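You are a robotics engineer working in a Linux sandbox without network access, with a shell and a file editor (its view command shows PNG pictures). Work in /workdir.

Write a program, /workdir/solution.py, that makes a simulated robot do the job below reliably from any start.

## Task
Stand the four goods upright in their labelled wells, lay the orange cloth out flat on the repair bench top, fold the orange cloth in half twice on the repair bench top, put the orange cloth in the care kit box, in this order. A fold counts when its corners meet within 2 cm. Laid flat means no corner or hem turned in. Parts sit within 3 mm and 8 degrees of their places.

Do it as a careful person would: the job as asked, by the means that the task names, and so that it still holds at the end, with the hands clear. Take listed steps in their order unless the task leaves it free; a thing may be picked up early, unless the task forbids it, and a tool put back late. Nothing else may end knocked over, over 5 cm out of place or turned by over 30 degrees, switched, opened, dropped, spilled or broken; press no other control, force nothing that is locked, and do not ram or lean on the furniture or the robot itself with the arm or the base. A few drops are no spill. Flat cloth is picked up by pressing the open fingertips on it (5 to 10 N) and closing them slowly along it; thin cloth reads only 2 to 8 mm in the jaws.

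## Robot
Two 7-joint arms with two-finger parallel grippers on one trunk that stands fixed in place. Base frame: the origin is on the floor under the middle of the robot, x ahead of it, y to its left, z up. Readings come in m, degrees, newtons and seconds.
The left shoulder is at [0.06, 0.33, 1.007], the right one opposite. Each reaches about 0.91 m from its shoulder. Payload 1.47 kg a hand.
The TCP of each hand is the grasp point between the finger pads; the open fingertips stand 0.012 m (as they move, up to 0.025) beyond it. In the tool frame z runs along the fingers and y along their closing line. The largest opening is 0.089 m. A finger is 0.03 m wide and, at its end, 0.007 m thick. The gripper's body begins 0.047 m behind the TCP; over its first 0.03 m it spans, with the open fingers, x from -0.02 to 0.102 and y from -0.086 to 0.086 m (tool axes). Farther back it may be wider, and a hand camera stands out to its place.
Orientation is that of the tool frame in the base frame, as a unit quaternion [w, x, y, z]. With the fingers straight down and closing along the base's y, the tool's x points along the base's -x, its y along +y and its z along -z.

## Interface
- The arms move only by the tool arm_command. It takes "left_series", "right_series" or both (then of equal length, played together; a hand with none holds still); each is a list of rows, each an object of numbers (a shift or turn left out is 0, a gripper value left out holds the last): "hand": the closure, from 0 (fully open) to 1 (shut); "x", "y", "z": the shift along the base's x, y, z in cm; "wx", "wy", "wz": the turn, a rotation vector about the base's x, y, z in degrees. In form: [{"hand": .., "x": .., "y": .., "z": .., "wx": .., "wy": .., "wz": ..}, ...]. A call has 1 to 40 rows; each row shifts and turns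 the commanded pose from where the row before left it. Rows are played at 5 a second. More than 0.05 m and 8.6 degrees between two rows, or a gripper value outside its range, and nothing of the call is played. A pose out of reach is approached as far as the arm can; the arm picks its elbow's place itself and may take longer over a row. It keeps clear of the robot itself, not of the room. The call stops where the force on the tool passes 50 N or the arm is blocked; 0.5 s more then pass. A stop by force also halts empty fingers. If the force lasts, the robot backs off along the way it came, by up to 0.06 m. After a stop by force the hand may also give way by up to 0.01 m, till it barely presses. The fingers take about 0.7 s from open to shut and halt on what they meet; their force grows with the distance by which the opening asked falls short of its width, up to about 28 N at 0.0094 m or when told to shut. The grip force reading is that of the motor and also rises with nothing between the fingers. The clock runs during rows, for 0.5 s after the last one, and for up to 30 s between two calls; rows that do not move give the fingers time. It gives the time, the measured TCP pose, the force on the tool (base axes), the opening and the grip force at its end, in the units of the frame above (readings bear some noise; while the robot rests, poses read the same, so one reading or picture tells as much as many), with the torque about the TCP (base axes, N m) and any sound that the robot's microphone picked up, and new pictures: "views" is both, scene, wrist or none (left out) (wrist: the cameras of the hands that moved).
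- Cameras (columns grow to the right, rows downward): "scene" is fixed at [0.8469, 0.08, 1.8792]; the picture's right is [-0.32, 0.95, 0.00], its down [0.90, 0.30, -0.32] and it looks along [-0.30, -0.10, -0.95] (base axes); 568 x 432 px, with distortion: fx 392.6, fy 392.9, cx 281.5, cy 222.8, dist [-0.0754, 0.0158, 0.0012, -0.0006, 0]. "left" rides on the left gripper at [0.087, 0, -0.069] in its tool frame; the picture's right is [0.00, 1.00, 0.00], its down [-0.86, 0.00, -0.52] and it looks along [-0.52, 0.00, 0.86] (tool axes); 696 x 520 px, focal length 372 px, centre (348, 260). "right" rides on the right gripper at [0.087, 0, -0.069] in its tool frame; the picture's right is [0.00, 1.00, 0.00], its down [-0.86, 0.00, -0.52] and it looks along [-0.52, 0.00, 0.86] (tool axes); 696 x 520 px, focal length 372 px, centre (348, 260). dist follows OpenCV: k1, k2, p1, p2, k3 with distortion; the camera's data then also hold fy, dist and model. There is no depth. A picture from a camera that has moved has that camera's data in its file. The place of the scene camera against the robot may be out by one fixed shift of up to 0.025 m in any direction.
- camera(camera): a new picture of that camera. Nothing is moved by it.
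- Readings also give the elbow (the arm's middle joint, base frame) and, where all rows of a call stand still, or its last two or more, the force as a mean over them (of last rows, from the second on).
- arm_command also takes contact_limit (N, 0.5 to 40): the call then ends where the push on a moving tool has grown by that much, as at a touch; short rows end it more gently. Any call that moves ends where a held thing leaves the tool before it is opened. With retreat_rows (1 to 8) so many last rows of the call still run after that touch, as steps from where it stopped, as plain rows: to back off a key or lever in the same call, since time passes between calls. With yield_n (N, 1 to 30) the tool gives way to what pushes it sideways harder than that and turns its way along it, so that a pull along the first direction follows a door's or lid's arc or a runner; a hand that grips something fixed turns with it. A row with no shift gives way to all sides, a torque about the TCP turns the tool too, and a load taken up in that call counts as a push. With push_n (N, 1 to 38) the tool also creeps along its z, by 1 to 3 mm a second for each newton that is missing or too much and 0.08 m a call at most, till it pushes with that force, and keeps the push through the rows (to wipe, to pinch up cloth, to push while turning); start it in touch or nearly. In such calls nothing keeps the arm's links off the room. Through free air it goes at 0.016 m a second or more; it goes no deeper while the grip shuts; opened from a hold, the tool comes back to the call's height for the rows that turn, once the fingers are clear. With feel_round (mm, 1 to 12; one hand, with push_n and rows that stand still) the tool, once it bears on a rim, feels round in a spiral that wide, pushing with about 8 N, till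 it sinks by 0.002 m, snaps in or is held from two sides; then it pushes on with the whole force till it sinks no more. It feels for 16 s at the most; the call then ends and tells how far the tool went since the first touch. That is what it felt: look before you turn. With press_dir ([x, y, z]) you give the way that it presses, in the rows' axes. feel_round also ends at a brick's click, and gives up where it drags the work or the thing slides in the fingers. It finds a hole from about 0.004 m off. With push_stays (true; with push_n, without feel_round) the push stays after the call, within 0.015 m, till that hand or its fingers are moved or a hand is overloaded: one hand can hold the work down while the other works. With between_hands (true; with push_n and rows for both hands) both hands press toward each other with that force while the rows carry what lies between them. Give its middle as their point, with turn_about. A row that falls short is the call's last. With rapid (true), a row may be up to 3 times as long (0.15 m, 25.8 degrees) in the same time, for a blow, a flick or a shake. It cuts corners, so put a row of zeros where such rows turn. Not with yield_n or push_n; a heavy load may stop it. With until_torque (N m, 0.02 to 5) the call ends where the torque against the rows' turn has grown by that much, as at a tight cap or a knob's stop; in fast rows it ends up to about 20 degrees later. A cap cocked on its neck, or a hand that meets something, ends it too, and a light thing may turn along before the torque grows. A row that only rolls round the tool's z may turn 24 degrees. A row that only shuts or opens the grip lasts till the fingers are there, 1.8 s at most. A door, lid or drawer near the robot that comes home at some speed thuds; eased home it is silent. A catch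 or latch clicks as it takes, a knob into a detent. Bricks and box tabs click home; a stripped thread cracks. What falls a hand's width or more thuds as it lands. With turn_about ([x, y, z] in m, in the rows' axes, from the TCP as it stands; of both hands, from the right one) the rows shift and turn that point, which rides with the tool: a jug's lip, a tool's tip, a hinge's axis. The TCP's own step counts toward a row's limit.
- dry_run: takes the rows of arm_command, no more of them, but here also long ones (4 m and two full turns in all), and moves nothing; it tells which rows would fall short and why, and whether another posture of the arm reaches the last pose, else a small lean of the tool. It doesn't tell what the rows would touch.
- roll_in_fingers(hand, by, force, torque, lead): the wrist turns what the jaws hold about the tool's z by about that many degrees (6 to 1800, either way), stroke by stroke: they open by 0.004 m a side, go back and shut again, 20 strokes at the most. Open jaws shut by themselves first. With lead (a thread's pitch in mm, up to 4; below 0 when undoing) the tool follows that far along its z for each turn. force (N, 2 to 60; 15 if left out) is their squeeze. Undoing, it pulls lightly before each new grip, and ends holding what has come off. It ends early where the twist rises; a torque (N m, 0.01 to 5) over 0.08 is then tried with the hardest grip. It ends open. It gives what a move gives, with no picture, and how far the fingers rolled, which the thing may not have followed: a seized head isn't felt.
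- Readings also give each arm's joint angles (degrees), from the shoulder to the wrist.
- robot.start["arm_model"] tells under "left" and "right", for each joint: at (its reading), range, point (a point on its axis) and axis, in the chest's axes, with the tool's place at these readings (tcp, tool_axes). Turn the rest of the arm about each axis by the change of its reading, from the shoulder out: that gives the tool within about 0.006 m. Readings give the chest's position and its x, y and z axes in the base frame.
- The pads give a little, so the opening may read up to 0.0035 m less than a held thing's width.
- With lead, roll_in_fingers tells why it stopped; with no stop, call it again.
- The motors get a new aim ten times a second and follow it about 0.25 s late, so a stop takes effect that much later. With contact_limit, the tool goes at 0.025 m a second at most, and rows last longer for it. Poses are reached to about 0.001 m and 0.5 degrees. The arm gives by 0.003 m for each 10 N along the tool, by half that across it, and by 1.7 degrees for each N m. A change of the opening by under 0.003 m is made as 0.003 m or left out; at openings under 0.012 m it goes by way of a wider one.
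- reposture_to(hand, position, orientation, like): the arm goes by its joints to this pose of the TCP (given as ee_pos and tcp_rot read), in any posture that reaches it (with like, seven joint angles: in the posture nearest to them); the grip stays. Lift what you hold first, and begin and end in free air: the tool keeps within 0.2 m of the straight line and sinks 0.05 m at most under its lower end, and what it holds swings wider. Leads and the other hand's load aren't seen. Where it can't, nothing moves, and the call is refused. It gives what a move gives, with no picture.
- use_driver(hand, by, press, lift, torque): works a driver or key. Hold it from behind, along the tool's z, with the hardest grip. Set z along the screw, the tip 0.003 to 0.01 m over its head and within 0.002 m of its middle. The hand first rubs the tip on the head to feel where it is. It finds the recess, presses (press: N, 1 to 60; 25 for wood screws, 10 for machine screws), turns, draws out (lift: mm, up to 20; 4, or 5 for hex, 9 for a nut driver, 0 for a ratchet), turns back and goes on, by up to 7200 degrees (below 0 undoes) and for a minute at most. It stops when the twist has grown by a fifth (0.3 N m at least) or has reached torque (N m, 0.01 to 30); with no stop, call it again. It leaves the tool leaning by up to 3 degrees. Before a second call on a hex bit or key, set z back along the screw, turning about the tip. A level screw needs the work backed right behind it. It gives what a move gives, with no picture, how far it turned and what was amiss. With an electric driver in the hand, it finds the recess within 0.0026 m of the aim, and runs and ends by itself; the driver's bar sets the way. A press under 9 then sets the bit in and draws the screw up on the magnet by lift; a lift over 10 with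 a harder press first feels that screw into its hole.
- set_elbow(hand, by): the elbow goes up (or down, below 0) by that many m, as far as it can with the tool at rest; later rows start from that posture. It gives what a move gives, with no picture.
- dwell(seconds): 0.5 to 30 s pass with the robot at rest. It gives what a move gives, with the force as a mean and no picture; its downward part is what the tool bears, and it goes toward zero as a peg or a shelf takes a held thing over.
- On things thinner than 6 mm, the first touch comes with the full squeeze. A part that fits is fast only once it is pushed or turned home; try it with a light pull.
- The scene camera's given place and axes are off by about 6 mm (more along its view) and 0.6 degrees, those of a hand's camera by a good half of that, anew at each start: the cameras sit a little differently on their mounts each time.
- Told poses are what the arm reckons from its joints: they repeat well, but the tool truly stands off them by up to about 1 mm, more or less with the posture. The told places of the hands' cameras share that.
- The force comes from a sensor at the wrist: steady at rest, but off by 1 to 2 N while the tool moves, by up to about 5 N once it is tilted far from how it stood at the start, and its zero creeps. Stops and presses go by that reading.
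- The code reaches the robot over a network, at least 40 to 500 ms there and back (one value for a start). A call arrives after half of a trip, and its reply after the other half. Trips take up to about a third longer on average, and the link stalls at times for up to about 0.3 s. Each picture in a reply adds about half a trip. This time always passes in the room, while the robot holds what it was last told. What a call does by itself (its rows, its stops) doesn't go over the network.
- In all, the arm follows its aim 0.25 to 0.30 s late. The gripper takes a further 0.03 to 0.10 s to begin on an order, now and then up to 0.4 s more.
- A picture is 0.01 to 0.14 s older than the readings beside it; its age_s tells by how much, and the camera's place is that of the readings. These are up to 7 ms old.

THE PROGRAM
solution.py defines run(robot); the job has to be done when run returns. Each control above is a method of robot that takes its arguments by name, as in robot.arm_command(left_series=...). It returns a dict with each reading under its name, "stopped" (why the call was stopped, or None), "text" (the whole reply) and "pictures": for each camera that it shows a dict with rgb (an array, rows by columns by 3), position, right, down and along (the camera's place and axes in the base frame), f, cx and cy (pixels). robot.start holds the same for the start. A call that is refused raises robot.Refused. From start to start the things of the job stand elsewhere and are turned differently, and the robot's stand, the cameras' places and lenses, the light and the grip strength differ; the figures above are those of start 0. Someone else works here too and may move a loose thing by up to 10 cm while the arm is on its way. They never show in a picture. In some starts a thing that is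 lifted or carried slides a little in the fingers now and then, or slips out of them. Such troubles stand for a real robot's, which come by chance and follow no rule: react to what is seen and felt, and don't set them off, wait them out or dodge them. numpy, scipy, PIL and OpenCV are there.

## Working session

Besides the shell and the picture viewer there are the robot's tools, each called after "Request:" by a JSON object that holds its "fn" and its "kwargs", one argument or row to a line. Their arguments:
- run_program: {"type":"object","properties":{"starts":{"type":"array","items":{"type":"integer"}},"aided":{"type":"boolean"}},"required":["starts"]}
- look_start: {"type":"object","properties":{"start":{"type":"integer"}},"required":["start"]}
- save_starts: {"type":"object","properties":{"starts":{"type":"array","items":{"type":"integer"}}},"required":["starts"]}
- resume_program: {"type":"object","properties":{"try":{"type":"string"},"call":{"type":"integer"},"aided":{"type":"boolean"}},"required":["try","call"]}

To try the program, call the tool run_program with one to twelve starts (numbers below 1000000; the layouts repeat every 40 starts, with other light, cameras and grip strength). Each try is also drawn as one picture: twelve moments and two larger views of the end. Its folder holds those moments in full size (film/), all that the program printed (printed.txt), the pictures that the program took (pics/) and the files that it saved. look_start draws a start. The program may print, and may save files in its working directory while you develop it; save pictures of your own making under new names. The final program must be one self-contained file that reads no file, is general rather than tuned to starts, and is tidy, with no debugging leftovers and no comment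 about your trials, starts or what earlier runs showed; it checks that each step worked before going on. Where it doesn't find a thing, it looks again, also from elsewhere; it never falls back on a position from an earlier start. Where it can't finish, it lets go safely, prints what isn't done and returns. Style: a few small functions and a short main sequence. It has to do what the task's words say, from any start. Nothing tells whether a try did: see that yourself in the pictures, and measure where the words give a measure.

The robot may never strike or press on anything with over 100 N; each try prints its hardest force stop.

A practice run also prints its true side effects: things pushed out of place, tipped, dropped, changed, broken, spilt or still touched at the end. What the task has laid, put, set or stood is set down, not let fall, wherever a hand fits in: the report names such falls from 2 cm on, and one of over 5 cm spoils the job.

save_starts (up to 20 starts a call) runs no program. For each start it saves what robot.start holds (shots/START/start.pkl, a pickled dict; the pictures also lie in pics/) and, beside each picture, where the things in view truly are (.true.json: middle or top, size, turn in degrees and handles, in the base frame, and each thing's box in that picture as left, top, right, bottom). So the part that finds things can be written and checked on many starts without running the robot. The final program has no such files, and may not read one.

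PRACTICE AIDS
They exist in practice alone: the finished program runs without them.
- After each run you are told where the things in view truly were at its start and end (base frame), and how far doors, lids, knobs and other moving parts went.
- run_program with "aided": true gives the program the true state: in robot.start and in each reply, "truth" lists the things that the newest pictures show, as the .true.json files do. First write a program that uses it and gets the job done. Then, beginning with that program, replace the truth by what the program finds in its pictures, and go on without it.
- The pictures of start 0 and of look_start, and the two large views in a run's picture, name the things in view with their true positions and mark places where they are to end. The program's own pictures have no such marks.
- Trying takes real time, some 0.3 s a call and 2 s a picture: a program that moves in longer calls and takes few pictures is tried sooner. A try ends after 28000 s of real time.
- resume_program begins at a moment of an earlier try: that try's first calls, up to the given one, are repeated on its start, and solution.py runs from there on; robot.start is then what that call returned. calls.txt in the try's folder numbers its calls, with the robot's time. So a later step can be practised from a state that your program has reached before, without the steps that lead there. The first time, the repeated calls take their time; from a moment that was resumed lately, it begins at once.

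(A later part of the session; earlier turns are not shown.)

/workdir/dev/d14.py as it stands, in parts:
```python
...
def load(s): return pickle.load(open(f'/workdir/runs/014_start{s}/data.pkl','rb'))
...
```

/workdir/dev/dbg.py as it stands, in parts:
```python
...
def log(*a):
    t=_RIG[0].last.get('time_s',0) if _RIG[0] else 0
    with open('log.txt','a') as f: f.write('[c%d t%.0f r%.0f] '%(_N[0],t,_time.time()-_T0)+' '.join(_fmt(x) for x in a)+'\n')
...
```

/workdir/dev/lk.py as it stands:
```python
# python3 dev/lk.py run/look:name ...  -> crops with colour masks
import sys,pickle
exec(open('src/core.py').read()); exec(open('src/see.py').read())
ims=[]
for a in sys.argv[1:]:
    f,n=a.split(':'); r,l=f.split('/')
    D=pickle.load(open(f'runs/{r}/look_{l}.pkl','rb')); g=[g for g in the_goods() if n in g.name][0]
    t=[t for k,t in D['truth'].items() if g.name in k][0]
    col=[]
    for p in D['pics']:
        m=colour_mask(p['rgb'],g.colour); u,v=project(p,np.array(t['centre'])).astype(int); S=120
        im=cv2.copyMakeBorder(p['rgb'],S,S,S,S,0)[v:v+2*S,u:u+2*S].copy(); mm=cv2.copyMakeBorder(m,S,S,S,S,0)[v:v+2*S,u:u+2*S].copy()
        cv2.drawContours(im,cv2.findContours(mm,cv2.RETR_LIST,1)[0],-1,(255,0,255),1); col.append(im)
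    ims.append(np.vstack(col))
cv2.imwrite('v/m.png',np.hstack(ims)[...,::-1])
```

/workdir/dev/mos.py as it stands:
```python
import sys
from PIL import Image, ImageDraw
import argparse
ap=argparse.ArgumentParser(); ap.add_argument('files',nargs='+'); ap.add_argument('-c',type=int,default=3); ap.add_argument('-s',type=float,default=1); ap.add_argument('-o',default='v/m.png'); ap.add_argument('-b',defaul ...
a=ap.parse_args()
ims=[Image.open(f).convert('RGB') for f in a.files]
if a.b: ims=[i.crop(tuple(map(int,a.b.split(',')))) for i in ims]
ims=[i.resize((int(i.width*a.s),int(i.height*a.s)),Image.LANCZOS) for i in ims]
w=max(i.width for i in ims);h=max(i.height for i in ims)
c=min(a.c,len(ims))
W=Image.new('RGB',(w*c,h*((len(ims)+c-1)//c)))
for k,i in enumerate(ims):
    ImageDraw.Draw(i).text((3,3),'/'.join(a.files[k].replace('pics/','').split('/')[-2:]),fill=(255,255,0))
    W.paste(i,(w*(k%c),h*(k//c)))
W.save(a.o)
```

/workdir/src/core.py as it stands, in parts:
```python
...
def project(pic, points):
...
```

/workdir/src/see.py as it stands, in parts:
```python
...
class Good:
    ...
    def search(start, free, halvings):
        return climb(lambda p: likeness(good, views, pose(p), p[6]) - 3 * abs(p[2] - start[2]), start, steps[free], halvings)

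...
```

Request:
{"fn": "run_program", "kwargs": {
  "starts": [2,13,20,28,8,6,41,44,47,50],
  "aided": true
}}

```text
start 2: the program ran to its end; ended at 333 s after 138 calls; force stops 0; side effects: none; picture: runs/016_start2/film.png
truly, at the start (base frame, m): screen spray middle [0.53, -0.482, 0.808], turned -47.0 degrees; green tube of cotton buds middle [0.553, -0.254, 0.801], turned 15.0 degrees; red dust brush middle [0.651, -0.422, 0.815], turned -96.0 degrees; yellow felt squeegee middle [0.644, -0.49, 0.802], turned -96.0 degrees; orange cloth middle [0.679, -0.078, 0.784], its own corners [[0.626, -0.073, 0.761], [0.668, -0.163, 0.761], [0.607, -0.114, 0.771], [0.765, -0.036, 0.761]], 19% lying open; repair bench top top [0.825, 0.16, 0.76], turned -90.0 degrees; care kit box top [0.615, 0.18, 0.764], turned -90.0 degrees; care kit box middle [0.65, 0.18, 0.773], turned -90.0 degrees; phone main board middle [0.84, 0.16, 0.761], turned -78.0 degrees; bagged phone case middle [0.587, -0.923, 0.903], turned 160.0 degrees
truly, at the end (base frame, m): screen spray middle [0.751, 0.255, 0.812], turned 43.0 degrees; green tube of cotton buds middle [0.749, 0.209, 0.805], turned 134.0 degrees; red dust brush middle [0.749, 0.172, 0.813], turned -96.0 degrees; yellow felt squeegee middle [0.749, 0.114, 0.8], turned -91.0 degrees; orange cloth middle [0.679, -0.078, 0.784], its own corners [[0.626, -0.073, 0.761], [0.668, -0.163, 0.761], [0.607, -0.114, 0.771], [0.765, -0.036, 0.761]], 19% lying open; repair bench top top [0.825, 0.16, 0.76], turned -90.0 degrees; care kit box top [0.613, 0.177, 0.764], turned -90.0 degrees; goods stand middle [0.653, -0.404, 0.771], turned -96.0 degrees
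truly, parts that move: heating plate knob turns from 0 (shut) to 120 (open) degrees: 0 at the start, 0 to 0 on the way, 0 at the end; holder clamp knob turns from 0 (shut) to 5400 (open) degrees: 0 at the start, 0 to 0 on the way, 0 at the end; tweezers leg turns from 0 (shut) to 5 (open) degrees: -0 at the start, -0 to -0 on the way, -0 at the end; holder jaw slides from 0 (shut) to 45 (open) mm: 0 at the start, 0 to 0 on the way, 0 at the end

start 13: the program ran to its end; ended at 303 s after 122 calls; force stops 0; side effects: none; picture: runs/016_start13/film.png
truly, at the start (base frame, m): screen spray middle [0.69, -0.277, 0.774], turned 86.0 degrees; green tube of cotton buds middle [0.584, -0.157, 0.801], turned 1.0 degrees; red dust brush middle [0.588, -0.346, 0.815], turned -96.0 degrees; yellow felt squeegee middle [0.581, -0.414, 0.802], turned -96.0 degrees; orange cloth middle [0.581, 0.023, 0.779], its own corners [[0.545, 0.006, 0.761], [0.627, -0.085, 0.761], [0.541, -0.038, 0.773], [0.594, 0.13, 0.761]], 22% lying open; repair bench top top [0.825, 0.26, 0.76], turned -90.0 degrees; care kit box top [0.615, 0.28, 0.764], turned -90.0 degrees; goods stand middle [0.59, -0.328, 0.771], turned -96.0 degrees; care kit box middle [0.65, 0.28, 0.773], turned -90.0 degrees
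truly, at the end (base frame, m): screen spray middle [0.751, 0.349, 0.812], turned -37.0 degrees; green tube of cotton buds middle [0.751, 0.306, 0.805], turned 47.0 degrees; red dust brush middle [0.75, 0.268, 0.813], turned -41.0 degrees; yellow felt squeegee middle [0.749, 0.21, 0.8], turned -91.0 degrees; orange cloth middle [0.581, 0.023, 0.779], its own corners [[0.545, 0.006, 0.761], [0.627, -0.085, 0.761], [0.541, -0.038, 0.773], [0.594, 0.13, 0.761]], 22% lying open; repair bench top top [0.825, 0.26, 0.76], turned -90.0 degrees; care kit box top [0.614, 0.276, 0.764], turned -92.0 degrees; goods stand middle [0.59, -0.328, 0.771], turned -96.0 degrees; care kit box middle [0.649, 0.275, 0.773], turned -92.0 degrees
truly, parts that move: heating plate knob turns from 0 (shut) to 120 (open) degrees: 0 at the start, 0 to 0 on the way, 0 at the end; holder clamp knob turns from 0 (shut) to 5400 (open) degrees: 0 at the start, 0 to 0 on the way, 0 at the end

start 20: the program ran to its end; ended at 385 s after 140 calls; force stops 0; side effects: none; picture: runs/016_start20/film.png
truly, at the start (base frame, m): screen spray middle [0.736, -0.403, 0.774], turned -108.0 degrees; green tube of cotton buds middle [0.516, -0.411, 0.801], turned 39.0 degrees; red dust brush middle [0.648, -0.37, 0.815], turned -104.0 degrees; yellow felt squeegee middle [0.631, -0.436, 0.802], turned -104.0 degrees; orange cloth middle [0.664, -0.144, 0.779], its own corners [[0.612, -0.174, 0.761], [0.699, -0.201, 0.761], [0.638, -0.209, 0.794], [0.639, -0.017, 0.761]], 20% lying open; repair bench top top [0.825, 0.16, 0.76], turned -90.0 degrees; care kit box top [0.615, 0.18, 0.764], turned -90.0 degrees; care kit box middle [0.65, 0.18, 0.773], turned -90.0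 degrees; goods stand middle [0.652, -0.353, 0.771], turned -104.0 degrees
truly, at the end (base frame, m): screen spray middle [0.752, 0.25, 0.812], turned 167.0 degrees; green tube of cotton buds middle [0.75, 0.205, 0.805], turned 80.0 degrees; red dust brush middle [0.749, 0.167, 0.813], turned -107.0 degrees; yellow felt squeegee middle [0.75, 0.11, 0.8], turned -91.0 degrees; orange cloth middle [0.664, -0.144, 0.779], its own corners [[0.613, -0.175, 0.761], [0.699, -0.201, 0.761], [0.638, -0.209, 0.794], [0.639, -0.017, 0.761]], 20% lying open; repair bench top top [0.825, 0.16, 0.76], turned -90.0 degrees; care kit box top [0.614, 0.175, 0.764], turned -91.0 degrees; goods stand middle [0.653, -0.351, 0.771], turned -104.0 degrees
truly, parts that move: holder clamp knob turns from 0 (shut) to 5400 (open) degrees: 0 at the start, 0 to 0 on the way, 0 at the end; tweezers leg turns from 0 (shut) to 5 (open) degrees: -0 at the start, -0 to -0 on the way, -0 at the end; holder jaw slides from 0 (shut) to 45 (open) mm: 0 at the start, 0 to 0 on the way, 0 at the end; heating plate knob turns from 0 (shut) to 120 (open) degrees: 0 at the start, 0 to 0 on the way, 0 at the end

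start 28: the program ran to its end; ended at 277 s after 114 calls; force stops 0; side effects: none; picture: runs/016_start28/film.png
truly, at the start (base frame, m): screen spray middle [0.552, -0.033, 0.808], turned 142.0 degrees; green tube of cotton buds middle [0.747, -0.215, 0.771], turned 62.0 degrees; red dust brush middle [0.668, -0.137, 0.815], turned -100.0 degrees; yellow felt squeegee middle [0.656, -0.204, 0.802], turned -100.0 degrees; orange cloth middle [0.633, 0.102, 0.783], its own corners [[0.59, 0.085, 0.761], [0.68, 0.042, 0.761], [0.623, 0.052, 0.831], [0.63, 0.22, 0.761]], 21% lying open; repair bench top top [0.825, 0.36, 0.76], turned -90.0 degrees; care kit box top [0.615, 0.38, 0.764], turned -90.0 degrees; bagged phone case middle [0.587, -0.723, 0.903], turned 160.0 degrees; bagged phone case middle [0.625, -0.723, 0.903], turned 160.0 degrees; bagged phone case middle [0.663, -0.723, 0.903], turned 160.0 degrees; bagged phone case middle [0.701, -0.723, 0.903], turned 160.0 degrees; bagged phone case middle [0.755, -0.723, 0.901], turned 160.0 degrees; bagged phone case middle [0.809, -0.723, 0.901], turned 160.0 degrees; bagged phone case middle [0.861, -0.723, 0.903], turned 160.0 degrees
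truly, at the end (base frame, m): screen spray middle [0.752, 0.457, 0.812], turned -157.0 degrees; green tube of cotton buds middle [0.752, 0.412, 0.805], turned 112.0 degrees; red dust brush middle [0.752, 0.374, 0.813], turned -45.0 degrees; yellow felt squeegee middle [0.752, 0.315, 0.8], turned -90.0 degrees; orange cloth middle [0.633, 0.102, 0.783], its own corners [[0.59, 0.085, 0.761], [0.68, 0.042, 0.761], [0.623, 0.052, 0.831], [0.63, 0.22, 0.761]], 21% lying open; repair bench top top [0.825, 0.36, 0.76], turned -90.0 degrees; care kit box top [0.616, 0.378, 0.764], turned -90.0 degrees; bagged phone case middle [0.587, -0.723, 0.903], turned 160.0 degrees; bagged phone case middle [0.625, -0.723, 0.903], turned 160.0 degrees; bagged phone case middle [0.663, -0.723, 0.903], turned 160.0 degrees; care kit box middle [0.651, 0.378, 0.773], turned -90.0 degrees; bagged phone case middle [0.701, -0.723, 0.903], turned 160.0 degrees
truly, parts that move: tweezers leg turns from 0 (shut) to 5 (open) degrees: -0 at the start, -0 to -0 on the way, -0 at the end; holder clamp knob turns from 0 (shut) to 5400 (open) degrees: 0 at the start, 0 to 0 on the way, 0 at the end; holder jaw slides from 0 (shut) to 45 (open) mm: 0 at the start, 0 to 0 on the way, 0 at the end; heating plate knob turns from 0 (shut) to 120 (open) degrees: 0 at the start, 0 to 0 on the way, 0 at the end

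start 8: the program ran to its end; ended at 295 s after 114 calls; force stops 0; side effects: none; picture: runs/016_start8/film.png
truly, at the start (base frame, m): screen spray middle [0.503, -0.323, 0.774], turned 77.0 degrees; green tube of cotton buds middle [0.659, -0.248, 0.807], turned -111.0 degrees; red dust brush middle [0.611, -0.268, 0.815], turned -100.0 degrees; yellow felt squeegee middle [0.599, -0.335, 0.802], turned -100.0 degrees; orange cloth middle [0.578, -0.036, 0.78], its own corners [[0.52, -0.041, 0.761], [0.581, -0.135, 0.761], [0.531, -0.029, 0.765], [0.589, 0.086, 0.761]], 21% lying open; repair bench top top [0.825, 0.26, 0.76], turned -90.0 degrees; care kit box top [0.615, 0.28, 0.764], turned -90.0 degrees; goods stand middle [0.614, -0.25, 0.771], turned -100.0 degrees; care kit box middle [0.65, 0.28, 0.773], turned -90.0 degrees
truly, at the end (base frame, m): screen spray middle [0.754, 0.357, 0.812], turned 178.0 degrees; green tube of cotton buds middle [0.752, 0.312, 0.805], turned -41.0 degrees; red dust brush middle [0.753, 0.273, 0.813], turned -34.0 degrees; yellow felt squeegee middle [0.752, 0.216, 0.8], turned -91.0 degrees; orange cloth middle [0.578, -0.036, 0.78], its own corners [[0.52, -0.041, 0.761], [0.581, -0.135, 0.761], [0.531, -0.029, 0.765], [0.589, 0.086, 0.761]], 21% lying open; repair bench top top [0.825, 0.26, 0.76], turned -90.0 degrees; care kit box top [0.616, 0.28, 0.764], turned -91.0 degrees; goods stand middle [0.614, -0.25, 0.771], turned -100.0 degrees; care kit box middle [0.651, 0.28, 0.773], turned -91.0 degrees
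truly, parts that move: holder clamp knob turns from 0 (shut) to 5400 (open) degrees: 0 at the start, 0 to 0 on the way, 0 at the end; tweezers leg turns from 0 (shut) to 5 (open) degrees: -0 at the start, -0 to -0 on the way, -0 at the end; holder jaw slides from 0 (shut) to 45 (open) mm: 0 at the start, 0 to 0 on the way, 0 at the end; heating plate knob turns from 0 (shut) to 120 (open) degrees: 0 at the start, 0 to 0 on the way, 0 at the end

start 6: the program ran to its end; ended at 248 s after 108 calls; force stops 0; side effects: none; picture: runs/016_start6/film.png
truly, at the start (base frame, m): screen spray middle [0.711, -0.14, 0.814], turned -67.0 degrees; green tube of cotton buds middle [0.591, -0.147, 0.771], turned -97.0 degrees; red dust brush middle [0.671, -0.256, 0.815], turned -94.0 degrees; yellow felt squeegee middle [0.667, -0.324, 0.802], turned -94.0 degrees; orange cloth middle [0.583, 0.032, 0.784], its own corners [[0.537, 0.027, 0.761], [0.597, -0.037, 0.761], [0.516, -0.022, 0.761], [0.568, 0.155, 0.769]], 20% lying open; repair bench top top [0.825, 0.26, 0.76], turned -90.0 degrees; care kit box top [0.615, 0.28, 0.764], turned -90.0 degrees; bagged phone case middle [0.587, -0.823, 0.903], turned 160.0 degrees; bagged phone case middle [0.625, -0.823, 0.903], turned 160.0 degrees; bagged phone case middle [0.663, -0.823, 0.903], turned 160.0 degrees; bagged phone case middle [0.701, -0.823, 0.903], turned 160.0 degrees; bagged phone case middle [0.755, -0.823, 0.901], turned 160.0 degrees; care kit box middle [0.65, 0.28, 0.773], turned -90.0 degrees; bagged phone case middle [0.809, -0.823, 0.901], turned 160.0 degrees
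truly, at the end (base frame, m): screen spray middle [0.752, 0.357, 0.812], turned -27.0 degrees; green tube of cotton buds middle [0.751, 0.313, 0.805], turned 146.0 degrees; red dust brush middle [0.752, 0.276, 0.813], turned -50.0 degrees; yellow felt squeegee middle [0.75, 0.217, 0.8], turned -90.0 degrees; orange cloth middle [0.583, 0.032, 0.784], its own corners [[0.537, 0.027, 0.761], [0.597, -0.037, 0.761], [0.516, -0.022, 0.761], [0.568, 0.155, 0.769]], 20% lying open; repair bench top top [0.825, 0.26, 0.76], turned -90.0 degrees; care kit box top [0.615, 0.28, 0.764], turned -90.0 degrees; bagged phone case middle [0.587, -0.823, 0.903], turned 160.0 degrees; care kit box middle [0.65, 0.28, 0.773], turned -90.0 degrees
truly, parts that move: holder jaw slides from 0 (shut) to 45 (open) mm: 0 at the start, 0 to 0 on the way, 0 at the end; heating plate knob turns from 0 (shut) to 120 (open) degrees: 0 at the start, 0 to 0 on the way, 0 at the end

start 41: the program ran to its end; ended at 1028 s after 488 calls; force stops 0; side effects: none; picture: runs/016_start41/film.png
truly, at the start (base frame, m): screen spray middle [0.511, -0.315, 0.774], turned -81.0 degrees; green tube of cotton buds middle [0.5, -0.048, 0.801], turned -177.0 degrees; red dust brush middle [0.61, -0.34, 0.815], turned -80.0 degrees; yellow felt squeegee middle [0.621, -0.407, 0.802], turned -80.0 degrees; orange cloth middle [0.637, -0.002, 0.783], its own corners [[0.583, 0.002, 0.761], [0.628, -0.087, 0.761], [0.57, -0.048, 0.787], [0.708, 0.074, 0.761]], 20% lying open; repair bench top top [0.825, 0.26, 0.76], turned -90.0 degrees; care kit box top [0.615, 0.28, 0.764], turned -90.0 degrees; goods stand middle [0.607, -0.322, 0.771], turned -80.0 degrees
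truly, at the end (base frame, m): screen spray middle [0.76, 0.356, 0.812], turned -120.0 degrees; green tube of cotton buds middle [0.706, 0.259, 0.775], turned -7.0 degrees; red dust brush middle [0.759, 0.274, 0.813], turned -32.0 degrees; yellow felt squeegee middle [0.774, -0.078, 0.763], turned 139.0 degrees; orange cloth middle [0.637, -0.002, 0.783], its own corners [[0.583, 0.002, 0.761], [0.628, -0.087, 0.761], [0.57, -0.048, 0.787], [0.708, 0.074, 0.761]], 20% lying open; repair bench top top [0.825, 0.26, 0.76], turned -90.0 degrees; care kit box top [0.621, 0.281, 0.764], turned -91.0 degrees; goods stand middle [0.607, -0.322, 0.771], turned -80.0 degrees; care kit box middle [0.657, 0.281, 0.773], turned -91.0 degrees
truly, parts that move: heating plate knob turns from 0 (shut) to 120 (open) degrees: 0 at the start, 0 to 0 on the way, 0 at the end; tweezers leg turns from 0 (shut) to 5 (open) degrees: -0 at the start, -0 to -0 on the way, -0 at the end; holder clamp knob turns from 0 (shut) to 5400 (open) degrees: 0 at the start, 0 to 0 on the way, 0 at the end
Not done: stand goods (not in its well: tube, squeegee)

start 44: the program ran to its end; ended at 3351 s after 1329 calls; force stops 0; side effects: none; picture: runs/016_start44/film.png
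truly, at the start (base frame, m): screen spray middle [0.563, -0.036, 0.808], turned -161.0 degrees; green tube of cotton buds middle [0.535, -0.176, 0.771], turned -108.0 degrees; red dust brush middle [0.61, -0.228, 0.815], turned -106.0 degrees; yellow felt squeegee middle [0.591, -0.293, 0.802], turned -106.0 degrees; orange cloth middle [0.583, 0.083, 0.78], its own corners [[0.548, 0.098, 0.761], [0.629, 0.011, 0.761], [0.534, 0.056, 0.792], [0.625, 0.154, 0.761]], 20% lying open; repair bench top top [0.825, 0.36, 0.76], turned -90.0 degrees; care kit box top [0.615, 0.38, 0.764], turned -90.0 degrees; goods stand middle [0.615, -0.21, 0.771], turned -106.0 degrees
truly, at the end (base frame, m): screen spray middle [0.649, 0.229, 0.774], turned 144.0 degrees; green tube of cotton buds middle [0.535, -0.176, 0.771], turned -108.0 degrees; red dust brush middle [0.723, -0.041, 0.767], turned -13.0 degrees; yellow felt squeegee middle [0.756, 0.224, 0.796], turned -88.0 degrees; orange cloth middle [0.583, 0.083, 0.78], its own corners [[0.548, 0.098, 0.761], [0.629, 0.011, 0.761], [0.534, 0.055, 0.792], [0.625, 0.154, 0.761]], 20% lying open; repair bench top top [0.825, 0.36, 0.76], turned -90.0 degrees; care kit box top [0.608, 0.406, 0.764], turned -89.0 degrees; care kit box middle [0.643, 0.407, 0.773], turned -89.0 degrees; goods stand middle [0.616, -0.209, 0.771], turned -106.0 degrees
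truly, parts that move: heating plate knob turns from 0 (shut) to 120 (open) degrees: 0 at the start, 0 to 0 on the way, 0 at the end; tweezers leg turns from 0 (shut) to 5 (open) degrees: -0 at the start, -0 to -0 on the way, -0 at the end
Not done: stand goods (not in its well: spray, tube, brush, squeegee)

start 47: the program ran to its end; ended at 505 s after 187 calls; force stops 0; side effects: none; picture: runs/016_start47/film.png
truly, at the start (base frame, m): screen spray middle [0.528, -0.335, 0.808], turned -120.0 degrees; green tube of cotton buds middle [0.62, -0.259, 0.807], turned -134.0 degrees; red dust brush middle [0.673, -0.319, 0.815], turned -72.0 degrees; yellow felt squeegee middle [0.694, -0.384, 0.802], turned -72.0 degrees; orange cloth middle [0.563, -0.033, 0.786], its own corners [[0.515, -0.036, 0.761], [0.566, -0.123, 0.761], [0.5, -0.105, 0.782], [0.601, 0.07, 0.761]], 19% lying open; repair bench top top [0.825, 0.26, 0.76], turned -90.0 degrees; care kit box top [0.615, 0.28, 0.764], turned -90.0 degrees; goods stand middle [0.667, -0.302, 0.771], turned -72.0 degrees
truly, at the end (base frame, m): screen spray middle [0.771, 0.344, 0.812], turned -52.0 degrees; green tube of cotton buds middle [0.769, 0.301, 0.805], turned 167.0 degrees; red dust brush middle [0.768, 0.264, 0.813], turned -38.0 degrees; yellow felt squeegee middle [0.625, -0.127, 0.763], turned -50.0 degrees; orange cloth middle [0.563, -0.033, 0.786], its own corners [[0.515, -0.036, 0.761], [0.566, -0.123, 0.761], [0.5, -0.105, 0.782], [0.601, 0.07, 0.761]], 19% lying open; repair bench top top [0.825, 0.26, 0.76], turned -90.0 degrees; care kit box top [0.631, 0.271, 0.764], turned -92.0 degrees; goods stand middle [0.667, -0.302, 0.771], turned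 -72.0 degrees; bagged phone case middle [0.587, -0.823, 0.903], turned 160.0 degrees
truly, parts that move: heating plate knob turns from 0 (shut) to 120 (open) degrees: 0 at the start, 0 to 0 on the way, 0 at the end; tweezers leg turns from 0 (shut) to 5 (open) degrees: -0 at the start, -0 to -0 on the way, -0 at the end; holder jaw slides from 0 (shut) to 45 (open) mm: 0 at the start, 0 to 0 on the way, 0 at the end
Not done: stand goods (not in its well: squeegee)

start 50: the program ran to its end; ended at 363 s after 158 calls; force stops 0; side effects: none; picture: runs/016_start50/film.png
truly, at the start (base frame, m): screen spray middle [0.505, -0.316, 0.808], turned 73.0 degrees; green tube of cotton buds middle [0.501, -0.43, 0.801], turned -67.0 degrees; red dust brush middle [0.642, -0.309, 0.815], turned -61.0 degrees; yellow felt squeegee middle [0.675, -0.369, 0.802], turned -61.0 degrees; orange cloth middle [0.613, 0.015, 0.777], its own corners [[0.577, -0.013, 0.761], [0.651, -0.088, 0.761], [0.57, -0.046, 0.769], [0.63, 0.166, 0.762]], 27% lying open; repair bench top top [0.825, 0.26, 0.76], turned -90.0 degrees; care kit box top [0.615, 0.28, 0.764], turned -90.0 degrees; bagged phone case middle [0.587, -0.823, 0.903], turned 160.0 degrees; bagged phone case middle [0.625, -0.823, 0.903], turned 160.0 degrees; care kit box middle [0.65, 0.28, 0.773], turned -90.0 degrees; bagged phone case middle [0.663, -0.823, 0.903], turned 160.0 degrees; bagged phone case middle [0.701, -0.823, 0.903], turned 160.0 degrees
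truly, at the end (base frame, m): screen spray middle [0.752, 0.36, 0.812], turned 53.0 degrees; green tube of cotton buds middle [0.752, 0.314, 0.805], turned -11.0 degrees; red dust brush middle [0.753, -0.158, 0.767], turned 9.0 degrees; yellow felt squeegee middle [0.764, -0.002, 0.796], turned -116.0 degrees; orange cloth middle [0.613, 0.015, 0.777], its own corners [[0.577, -0.013, 0.761], [0.651, -0.088, 0.761], [0.57, -0.046, 0.769], [0.63, 0.166, 0.762]], 27% lying open; repair bench top top [0.825, 0.26, 0.76], turned -90.0 degrees; care kit box top [0.615, 0.28, 0.764], turned -90.0 degrees; goods stand middle [0.634, -0.293, 0.771], turned -61.0 degrees; bagged phone case middle [0.587, -0.823, 0.903], turned 160.0 degrees; care kit box middle [0.65, 0.281, 0.773], turned -90.0 degrees
truly, parts that move: holder clamp knob turns from 0 (shut) to 5400 (open) degrees: 0 at the start, 0 to 0 on the way, 0 at the end; tweezers leg turns from 0 (shut) to 5 (open) degrees: -0 at the start, -0 to -0 on the way, -0 at the end; holder jaw slides from 0 (shut) to 45 (open) mm: 0 at the start, 0 to 0 on the way, 0 at the end; heating plate knob turns from 0 (shut) to 120 (open) degrees: 0 at the start, 0 to 0 on the way, 0 at the end
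Not done: stand goods (not in its well: brush)
```

```bash
cd /workdir && cat > dev/lg.py <<'E'
# condensed log: python3 dev/lg.py run regex [from [n]]
import sys,re
L=[l for l in open(f'runs/{sys.argv[1]}/log.txt') if re.search(sys.argv[2],l)]
f=int(sys.argv[3]) if len(sys.argv)>3 else 0; n=int(sys.argv[4]) if len(sys.argv)>4 else 40
L=[l for l in L if not l.startswith('[c') or int(l[2:].split()[0])>=f][:n]
def r(m):
    v=float(m.group(0)); return '%d'%round(v) if abs(v)>=2 else ('%.3f'%v).rstrip('0').replace('0.','.') if abs(v)>=.01 else ('%.4f'%v).rstrip('0').replace('0.','.')
for l in L:
    l=re.sub(r'^\[(c\d+) t\d+ r\d+\]',r'\1',l.rstrip()); l=re.sub(r'-?\d+\.\d+',r,l).replace(', ',',')
    l=re.sub(r' o \S+ \S+ F .*','',l)
    print(l[:170])
E
python3 dev/lg.py 016_start44 'MOVE|TROUBLE|sees|touch|felt' 0 24; echo; python3 dev/lg.py 016_start50 'brush|TROUBLE' 60 16; grep -c TROUBLE runs/016_*/log.txt | tr '\n' ' '; grep -c NOTE runs/016_*/log.txt | tr '\n' ' '
```

```text
c19 r sees spray .91 tilt 0 err [.8,-.9,-1.8] true [.563,-.036,.808] tilt 0
c19 r sees tube .86 tilt 90 err [1.3,-.4,.] true [.535,-.176,.771] tilt 89
c19 r sees brush .83 tilt 0 err [.4,.7,-1.] true [.61,-.228,.815] tilt 0
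c19 r sees squeegee .8 tilt 0 err [-2,-.5,.5] yawerr -4 true [.591,-.293,.802] tilt 0
c24 l sees spray .86 tilt 0 err [1.7,.5,12] true [.563,-.036,.808] tilt 0
c24 MOVE spray left pick [.562,-.037,.832] 31 [13,8] to [.761,.454,.764] 15 [14,4]
c29 TROUBLE stand_goods practice drop
c56 l sees spray .82 tilt 90 err [2,.2,14] true [.649,.229,.774] tilt 90
c60 l sees brush .77 tilt 0 err [1.7,.3,12] true [.61,-.228,.815] tilt 0
c60 MOVE brush left pick [.607,-.224,.838] -40 [27,-22] to [.761,.373,.764] 5 [35,3]
c65 TROUBLE stand_goods practice drop
c78 r sees brush .87 tilt 90 err [.4,.4,-.3] true [.723,-.041,.767] tilt 89
c83 l sees squeegee .77 tilt 0 err [5,.2,12] yawerr -1. true [.591,-.293,.802] tilt 0
c83 MOVE squeegee left pick [.589,-.291,.838] -17 [43,-13] to [.761,.315,.764] . [45,.]
c94 touch squeegee .77 tilt 0 err [4,.4,14] yawerr -1.1 true [.757,.315,.822] tilt 0 WELL [7,-3,22]
c95 felt squeegee .77 tilt 0 err [4,-.,14] yawerr -1.1 true [.752,.319,.8] tilt 1 WELL [1.,.7,.]
c105 l sees squeegee .87 tilt 0 err [1.9,.5,15] yawerr 1. true [.781,.15,.796] tilt 0
c105 MOVE squeegee left pick [.778,.15,.837] 2 [25,.873] to [.761,.315,.764] .062 [25,.027]
c116 touch squeegee .87 tilt 0 err [1.,.2,15] yawerr 1.2 true [.761,.315,.822] tilt 0 WELL [10,-3,22]
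c117 felt squeegee .87 tilt 0 err [1.7,.1,15] yawerr 1.2 true [.764,.312,.822] tilt 0 WELL [13,-5,22]
c127 l sees squeegee .87 tilt 0 err [2,1.1,15] yawerr 1. true [.782,.149,.796] tilt 0
c127 MOVE squeegee left pick [.78,.15,.837] . [25,.] to [.762,.316,.764] .375 [25,.164]
c138 touch squeegee .87 tilt 0 err [3,-.2,15] yawerr .9 true [.759,.315,.822] tilt 1 WELL [8,-2,22]
c139 felt squeegee .87 tilt 0 err [2,.1,15] yawerr .9 true [.764,.312,.822] tilt 0 WELL [13,-4,22]

c98 l sees brush .81 tilt 0 err [.2,.9,-1.] true [.642,-.309,.815] tilt 0
c98 MOVE brush left pick [.637,-.302,.823] -53 [27,-36] to [.752,.279,.764] 35 [37,26]
c103 TROUBLE stand_goods practice drop
c115 r sees brush .88 tilt 90 err [-1.7,2,.6] true [.753,-.158,.767] tilt 89
c136 TROUBLE stand_goods stopped in row 7 (left hand): the held thing left the tool; the commanded pose is now the measured one
c145 TROUBLE stand_goods not in its well: brush
c151 TROUBLE stand_goods not in its well: brush
c157 TROUBLE stand_goods not in its well: brush
runs/016_start13/log.txt:0 runs/016_start2/log.txt:0 runs/016_start20/log.txt:0 runs/016_start28/log.txt:0 runs/016_start41/log.txt:6 runs/016_start44/log.txt:6 runs/016_start47/log.txt:6 runs/016_start50/log.txt:6 runs/016_start6/log.txt:0 runs/016_start8/log.txt:0 runs/016_start13/log.txt:0 runs/016_start2/log.txt:1 runs/016_start20/log.txt:0 runs/016_start28/log.txt:0 runs/016_start41/log.txt:0 runs/016_start44/log.txt:1 runs/016_start47/log.txt:0 runs/016_start50/log.txt:1 runs/016_start6/log.txt:0 runs/016_start8/log.txt:0 
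```

```bash
cd /workdir && for d in runs/016_*; do echo -n "${d#runs/016_} "; python3 dev/lg.py ${d#runs/} 'mount' | cut -d' ' -f4- | tr '\n' ' '; python3 dev/lg.py ${d#runs/} 'box' | head -2 | cut -d' ' -f3 | tr '\n' ' '; echo; done; python3 dev/mos.py $(ls runs/016_start44/pics/*left.png | sed -n '3p;5p') -c 2 -s 1; for s in 41 47; do python3 dev/lg.py 016_start$s 'MOVE|TROUBLE|sees|felt' 60 22; echo; done
```

```text
start13 [.0008,-.0033,.006,.381] [.0012,-.0024,.0011,-.301] [.648,.281,.25] [.649,.278,-.188] 
start2 [.0031,-.0003,.0056,-.213] [-.,-.0005,.0003,-.159] [.653,.183,-.375] [.652,.182,-.188] 
start20 [-.0005,.002,.0029,.158] [-.0003,.0023,.0065,-.499] [.657,.178,.188] [.654,.179,.] 
start28 [-.0001,.0002,-.0034,-.551] [.0006,-.0029,-.0064,.122] [.648,.379,-.688] [.648,.38,.125] 
start41 [-.0003,.0018,.0067,-.322] [.0028,-.0018,-.0003,-.55] [.656,.279,-.188] [.652,.281,.125] 
start44 [.001,.0038,.014,-.023] [.0015,-.0009,-.0007,.096] [.66,.38,.062] [.661,.377,.062] 
start47 [-.0025,.0025,.0039,.334] [-.0003,.0025,.0005,-.0035] [.655,.273,.438] [.651,.278,-.125] 
start50 [-.0001,-.0017,-.0025,-.0034] [-.0004,.0031,.0007,-.072] [.65,.281,-.062] [.652,.282,-.188] 
start6 [-.0018,-.0017,-.001,.068] [.0013,.,.0045,.053] [.649,.276,.25] [.651,.278,.062] 
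start8 [-.001,-.0029,-.,.283] [.0005,-.003,.0012,-.027] [.646,.28,.125] [.648,.28,-.125] 
c60 l sees tube .83 tilt 90 err [.5,-.5,1.8] true [.699,.258,.775] tilt 89
c64 l sees brush .81 tilt 0 err [.5,2,-.6] true [.61,-.34,.815] tilt 0
c64 MOVE brush left pick [.606,-.332,.823] -54 [26,-36] to [.752,.278,.764] -5 [45,-4]
c72 felt brush .81 tilt 0 err [-1.4,.9,-.2] true [.754,.275,.813] tilt 0 WELL [2,-1.2,-.]
c78 l sees brush .9 tilt 0 err [-.6,1.5,-.6] true [.754,.275,.813] tilt 0
c84 r sees squeegee .84 tilt 0 err [3,.3,-.6] yawerr . true [.621,-.407,.802] tilt 0
c84 MOVE squeegee right pick [.621,-.407,.828] 10 [15,3] to [.735,-.1,.76] -32 [13,-8]
c97 l sees squeegee .9 tilt 0 err [.5,1.3,2] yawerr . true [.734,-.098,.796] tilt 0
c97 MOVE squeegee left pick [.729,-.093,.824] -33 [29,-19] to [.752,.219,.764] .125 [35,.076]
c102 TROUBLE stand_goods practice drop
c115 r sees squeegee .84 tilt 0 err [3,.9,10] yawerr 80 true [.747,-.055,.786] tilt 90
c120 l sees squeegee .85 tilt 0 err [3,7,9] yawerr 81 true [.747,-.055,.786] tilt 90
c120 MOVE squeegee left pick [.745,-.044,.82] -41 [26,-23] to [.754,.22,.764] .125 [35,.076]
c122 TROUBLE stand_goods the fingers did not get down
c135 l sees squeegee . true [.774,-.078,.763] tilt 90
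c201 r sees spray .89 tilt 90 err [.8,.8,-.4] true [.511,-.315,.774] tilt 90
c201 MOVE spray right pick [.5,-.316,.786] 9 [59,9] to [.685,-.15,.76] -68 [-11,28]
c273 l sees spray .91 tilt 0 err [-.2,1.9,-.4] true [.686,-.15,.808] tilt 0
c273 MOVE spray left pick [.682,-.146,.82] -30 [22,-12] to [.753,.359,.764] -5 [25,-2]
c281 felt spray .91 tilt 0 err [-1.2,.8,-.6] true [.76,.356,.812] tilt 0 WELL [1.7,-.7,.]
c287 l sees spray .9 tilt 0 err [-1.1,.8,-.6] true [.76,.356,.812] tilt 0
c352 l sees tube .83 tilt 90 err [1.3,.4,.1] true [.706,.259,.775] tilt 89

c79 l sees tube .76 tilt 90 err [-.2,-3,-1.] true [.643,.322,.775] tilt 89
c84 r sees brush .8 tilt 0 err [-.3,.2,-3] true [.673,-.319,.815] tilt 0
c84 MOVE brush right pick [.668,-.32,.823] 17 [24,7] to [.685,.,.76] 32 [21,13]
c97 l sees brush .92 tilt 0 err [-.2,-1.3,-.4] true [.684,.001,.809] tilt 0
c97 MOVE brush left pick [.679,.0016,.82] -23 [23,-10] to [.756,.267,.764] -6 [25,-3]
c105 felt brush .92 tilt 0 err [-1.,-.6,2] true [.762,.266,.813] tilt 0 WELL [2,-.7,-.]
c111 l sees brush .9 tilt 0 err [.7,-1.2,-1.4] true [.762,.268,.813] tilt 0
c117 r sees squeegee .86 tilt 0 err [3,1.3,-3] yawerr -2 true [.694,-.384,.802] tilt 0
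c117 MOVE squeegee right pick [.694,-.384,.826] 16 [14,4] to [.735,-.075,.76] -31 [13,-8]
c130 l sees squeegee .91 tilt 0 err [.3,-1.9,.4] yawerr 1. true [.732,-.074,.796] tilt 0
c130 MOVE squeegee left pick [.728,-.074,.822] -29 [22,-12] to [.755,.211,.764] -.938 [25,-.409]
c135 TROUBLE stand_goods practice drop
c148 r sees squeegee .77 tilt 90 err [-2,5,-.5] yawerr -89 true [.625,-.127,.763] tilt 90
c153 l sees tube .83 tilt 90 err [.2,-1.2,.3] true [.65,.32,.775] tilt 89
c153 MOVE tube left pick [.664,.334,.79] 49 [-20,-23] to [.763,.302,.764] 8 [59,9]
c161 felt tube .83 tilt 0 err [-3,.1,-.4] true [.768,.302,.805] tilt 1 WELL [-.1,1.6,.]
c167 l sees tube .73 tilt 0 err [.,.7,-.5] true [.769,.301,.805] tilt 0
c169 TROUBLE stand_goods not in its well: squeegee
c174 TROUBLE stand_goods not in its well: squeegee
c180 TROUBLE stand_goods not in its well: squeegee
c186 TROUBLE stand_goods not in its well: squeegee
```

View /workdir/v/m.png

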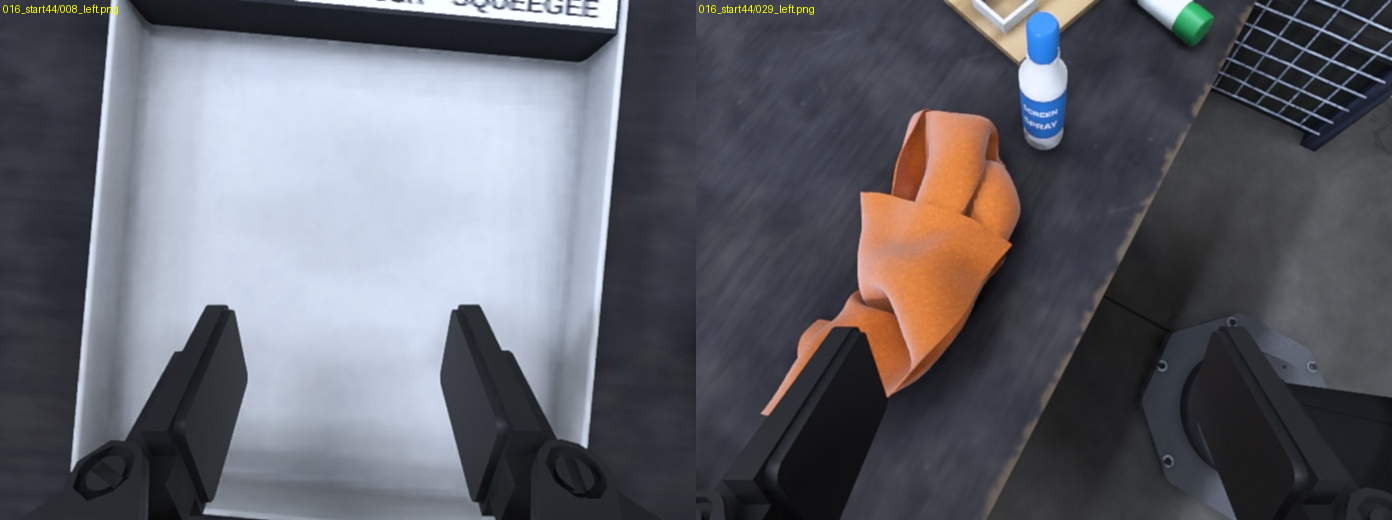

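```bash
cd /workdir && python3 dev/lk.py 016_start41/135:sq 016_start41/120:sq 016_start47/148:sq 016_start41/352:tube 016_start50/115:brush; python3 - <<'E'
import pickle
exec(open('src/core.py').read())
D=pickle.load(open('runs/016_start41/look_135.pkl','rb'))
for p in D['pics']:
    u,v=project(p,[.774,-.078,.763]).astype(int); print(p['rgb'][v-3:v+3,u-3:u+3].mean((0,1)))
E
python3 dev/e3.py 016_start{2,13,8,6,41,47,50} | tail -16; python3 dev/lg.py 016_start50 '.' 128 8; grep -h felt runs/016_start{2,13,20,28,8,6}/log.txt | wc -l;  for s in 13 20 2; do python3 dev/lg.py 016_start$s 'touch|felt|box' 20 | cut -c1-110; done
```

```text
[252.86111111 249.86111111 133.5       ]
[254.55555556 254.47222222 135.38888889]
016_start2/look_078 brush 0.79 [ 0.5  0.4 -5.6] 0 0
016_start41/look_120 squeegee 0.85 [3.2 7.2 8.7] 90 0
016_start41/look_135 squeegee 0.00 None 90 0
016_start41/look_164 squeegee 0.00 None 90 0
016_start41/look_237 squeegee 0.00 None 90 0
016_start41/look_316 squeegee 0.00 None 90 0
016_start41/look_390 squeegee 0.00 None 90 0
016_start41/look_455 squeegee 0.00 None 90 0
016_start8/look_019 brush 0.56 [-0.8  1.  -1. ] 0 0
spray 28 [89.   0.5  0.7  1.9  0.2] [91.7  1.4  2.1  4.1  0.2]
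tube 30 [78.   0.7  0.5  1.1  0.2] [93.6  1.8  1.2  4.   0.3]
brush 29 [83.3  0.6  0.7  2.   0.2] [93.4  1.5  2.2  5.6  0.2]
squeegee 26 [87.3  1.3  1.1  1.7  0.2] [93.1  3.2  7.2  8.7  0.2]
c128 untwist right [-7,-25,-12,127,-3,73,-17]
c132 l sees squeegee .92 tilt 0 err [.8,1.2,1.3] yawerr -1. true [.759,-.025,.796] tilt 0
c132 MOVE squeegee left pick [.756,-.022,.823] -28 [22,-12] to [.752,.221,.764] -.188 [25,-.082]
c136 STOP stopped in row 7 (left hand): the held thing left the tool; the commanded pose is now the measured o
c136 TROUBLE stand_goods stopped in row 7 (left hand): the held thing left the tool; the commanded pose is now the measured one
c140 untwist left [-7,-25,-12,127,-3,73,-17]
c142 box [.652,.283,-.125] [1.,1.,1.,.8,1.,.7,1.]
c145 TROUBLE stand_goods not in its well: brush
9
c29 box [.65,.28,-.188] [1.,1.,.6,1.,1.,1.,1.]
c31 touch tube .89 tilt 0 err [.8,-.2,-3] true [.75,.313,.805] tilt 0 WELL [1.,-.9,.]
c48 box [.65,.279,-.062] [1.,1.,.6,1.,1.,1.,1.]
c50 touch brush .8 tilt 0 err [.1,-.1,-4] true [.75,.275,.813] tilt 0 WELL [1.,-.2,-.]
c79 box [.65,.278,-.062] [1.,1.,.5,1.,.8,1.,.8]
c81 touch squeegee .93 tilt 0 err [-.8,.4,1.8] yawerr -1.1 true [.751,.216,.8] tilt 0 WELL [1.,-1.3,.]
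c111 box [.654,.275,-.125] [.3,.4,1.,.5,.,1.,.]
c113 touch spray .9 tilt 0 err [.8,-1.7,1.3] true [.753,.354,.832] tilt 0 WELL [2,-1.5,20]
c114 felt spray .9 tilt 0 err [1.,-2,1.] true [.751,.349,.812] tilt 0 WELL [-.6,.,.]
c29 box [.653,.18,-.125] [.6,.6,.6,.8,1.,.8,1.]
c31 touch tube .91 tilt 0 err [-.6,-.6,.3] true [.753,.214,.826] tilt 0 WELL [2,.1,21]
c32 felt tube .91 tilt 0 err [.2,-.,-.] true [.75,.208,.805] tilt 0 WELL [.,-1.9,.]
c61 box [.651,.176,-.188] [.9,.9,.7,.,1.,.,1.]
c63 touch brush .91 tilt 0 err [-.3,-.1,1.] true [.751,.173,.834] tilt 0 WELL [2,-.2,21]
c64 felt brush .91 tilt 0 err [-.1,-.4,.6] true [.749,.167,.813] tilt 0 WELL [.1,-1.5,-.]
c94 box [.651,.172,-1.062] [1.,1.,.2,1.,.3,1.,.]
c96 box [.653,.173,-1.] [1.,1.,1.,1.,1.,1.,1.]
c98 box [.651,.172,-1.062] [1.,1.,.2,1.,.4,1.,.4]
c100 touch squeegee .92 tilt 0 err [.5,-.3,1.6] yawerr -.2 true [.752,.11,.822] tilt 0 WELL [4,-.6,22]
c101 felt squeegee .92 tilt 0 err [.4,-.7,1.6] yawerr -.1 true [.75,.11,.8] tilt 0 WELL [2,-.6,.]
c130 box [.65,.174,-1.188] [.7,.7,.7,1.,.1,1.,.]
c132 touch spray .84 tilt 0 err [.2,.7,.6] true [.752,.249,.812] tilt 0 WELL [1.7,-.7,.]
c44 box [.651,.181,.] [.9,.9,.7,1.,.,1.,.]
c46 touch spray .91 tilt 0 err [-.6,-.2,-1.4] true [.752,.259,.812] tilt 0 WELL [2,1.5,.]
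c63 box [.65,.181,-.188] [.8,.8,.4,1.,.2,1.,.]
c65 touch tube .92 tilt 0 err [.2,-.7,-1.] true [.75,.215,.826] tilt 1 WELL [1.,1.1,21]
c66 felt tube .92 tilt 0 err [.,-.7,-1.] true [.748,.209,.805] tilt 0 WELL [-.6,-.1,.]
c96 box [.648,.177,-.75] [.8,.8,.6,.,1.,.,1.]
c98 touch brush .93 tilt 0 err [-.5,.3,3] true [.748,.172,.813] tilt 0 WELL [1.1,.5,-.]
c128 box [.649,.177,-.5] [1.,1.,.8,.3,.4,.3,.4]
c130 touch squeegee .91 tilt 0 err [-.6,-.2,5] yawerr .3 true [.749,.114,.8] tilt 0 WELL [1.,-1.3,.]
```

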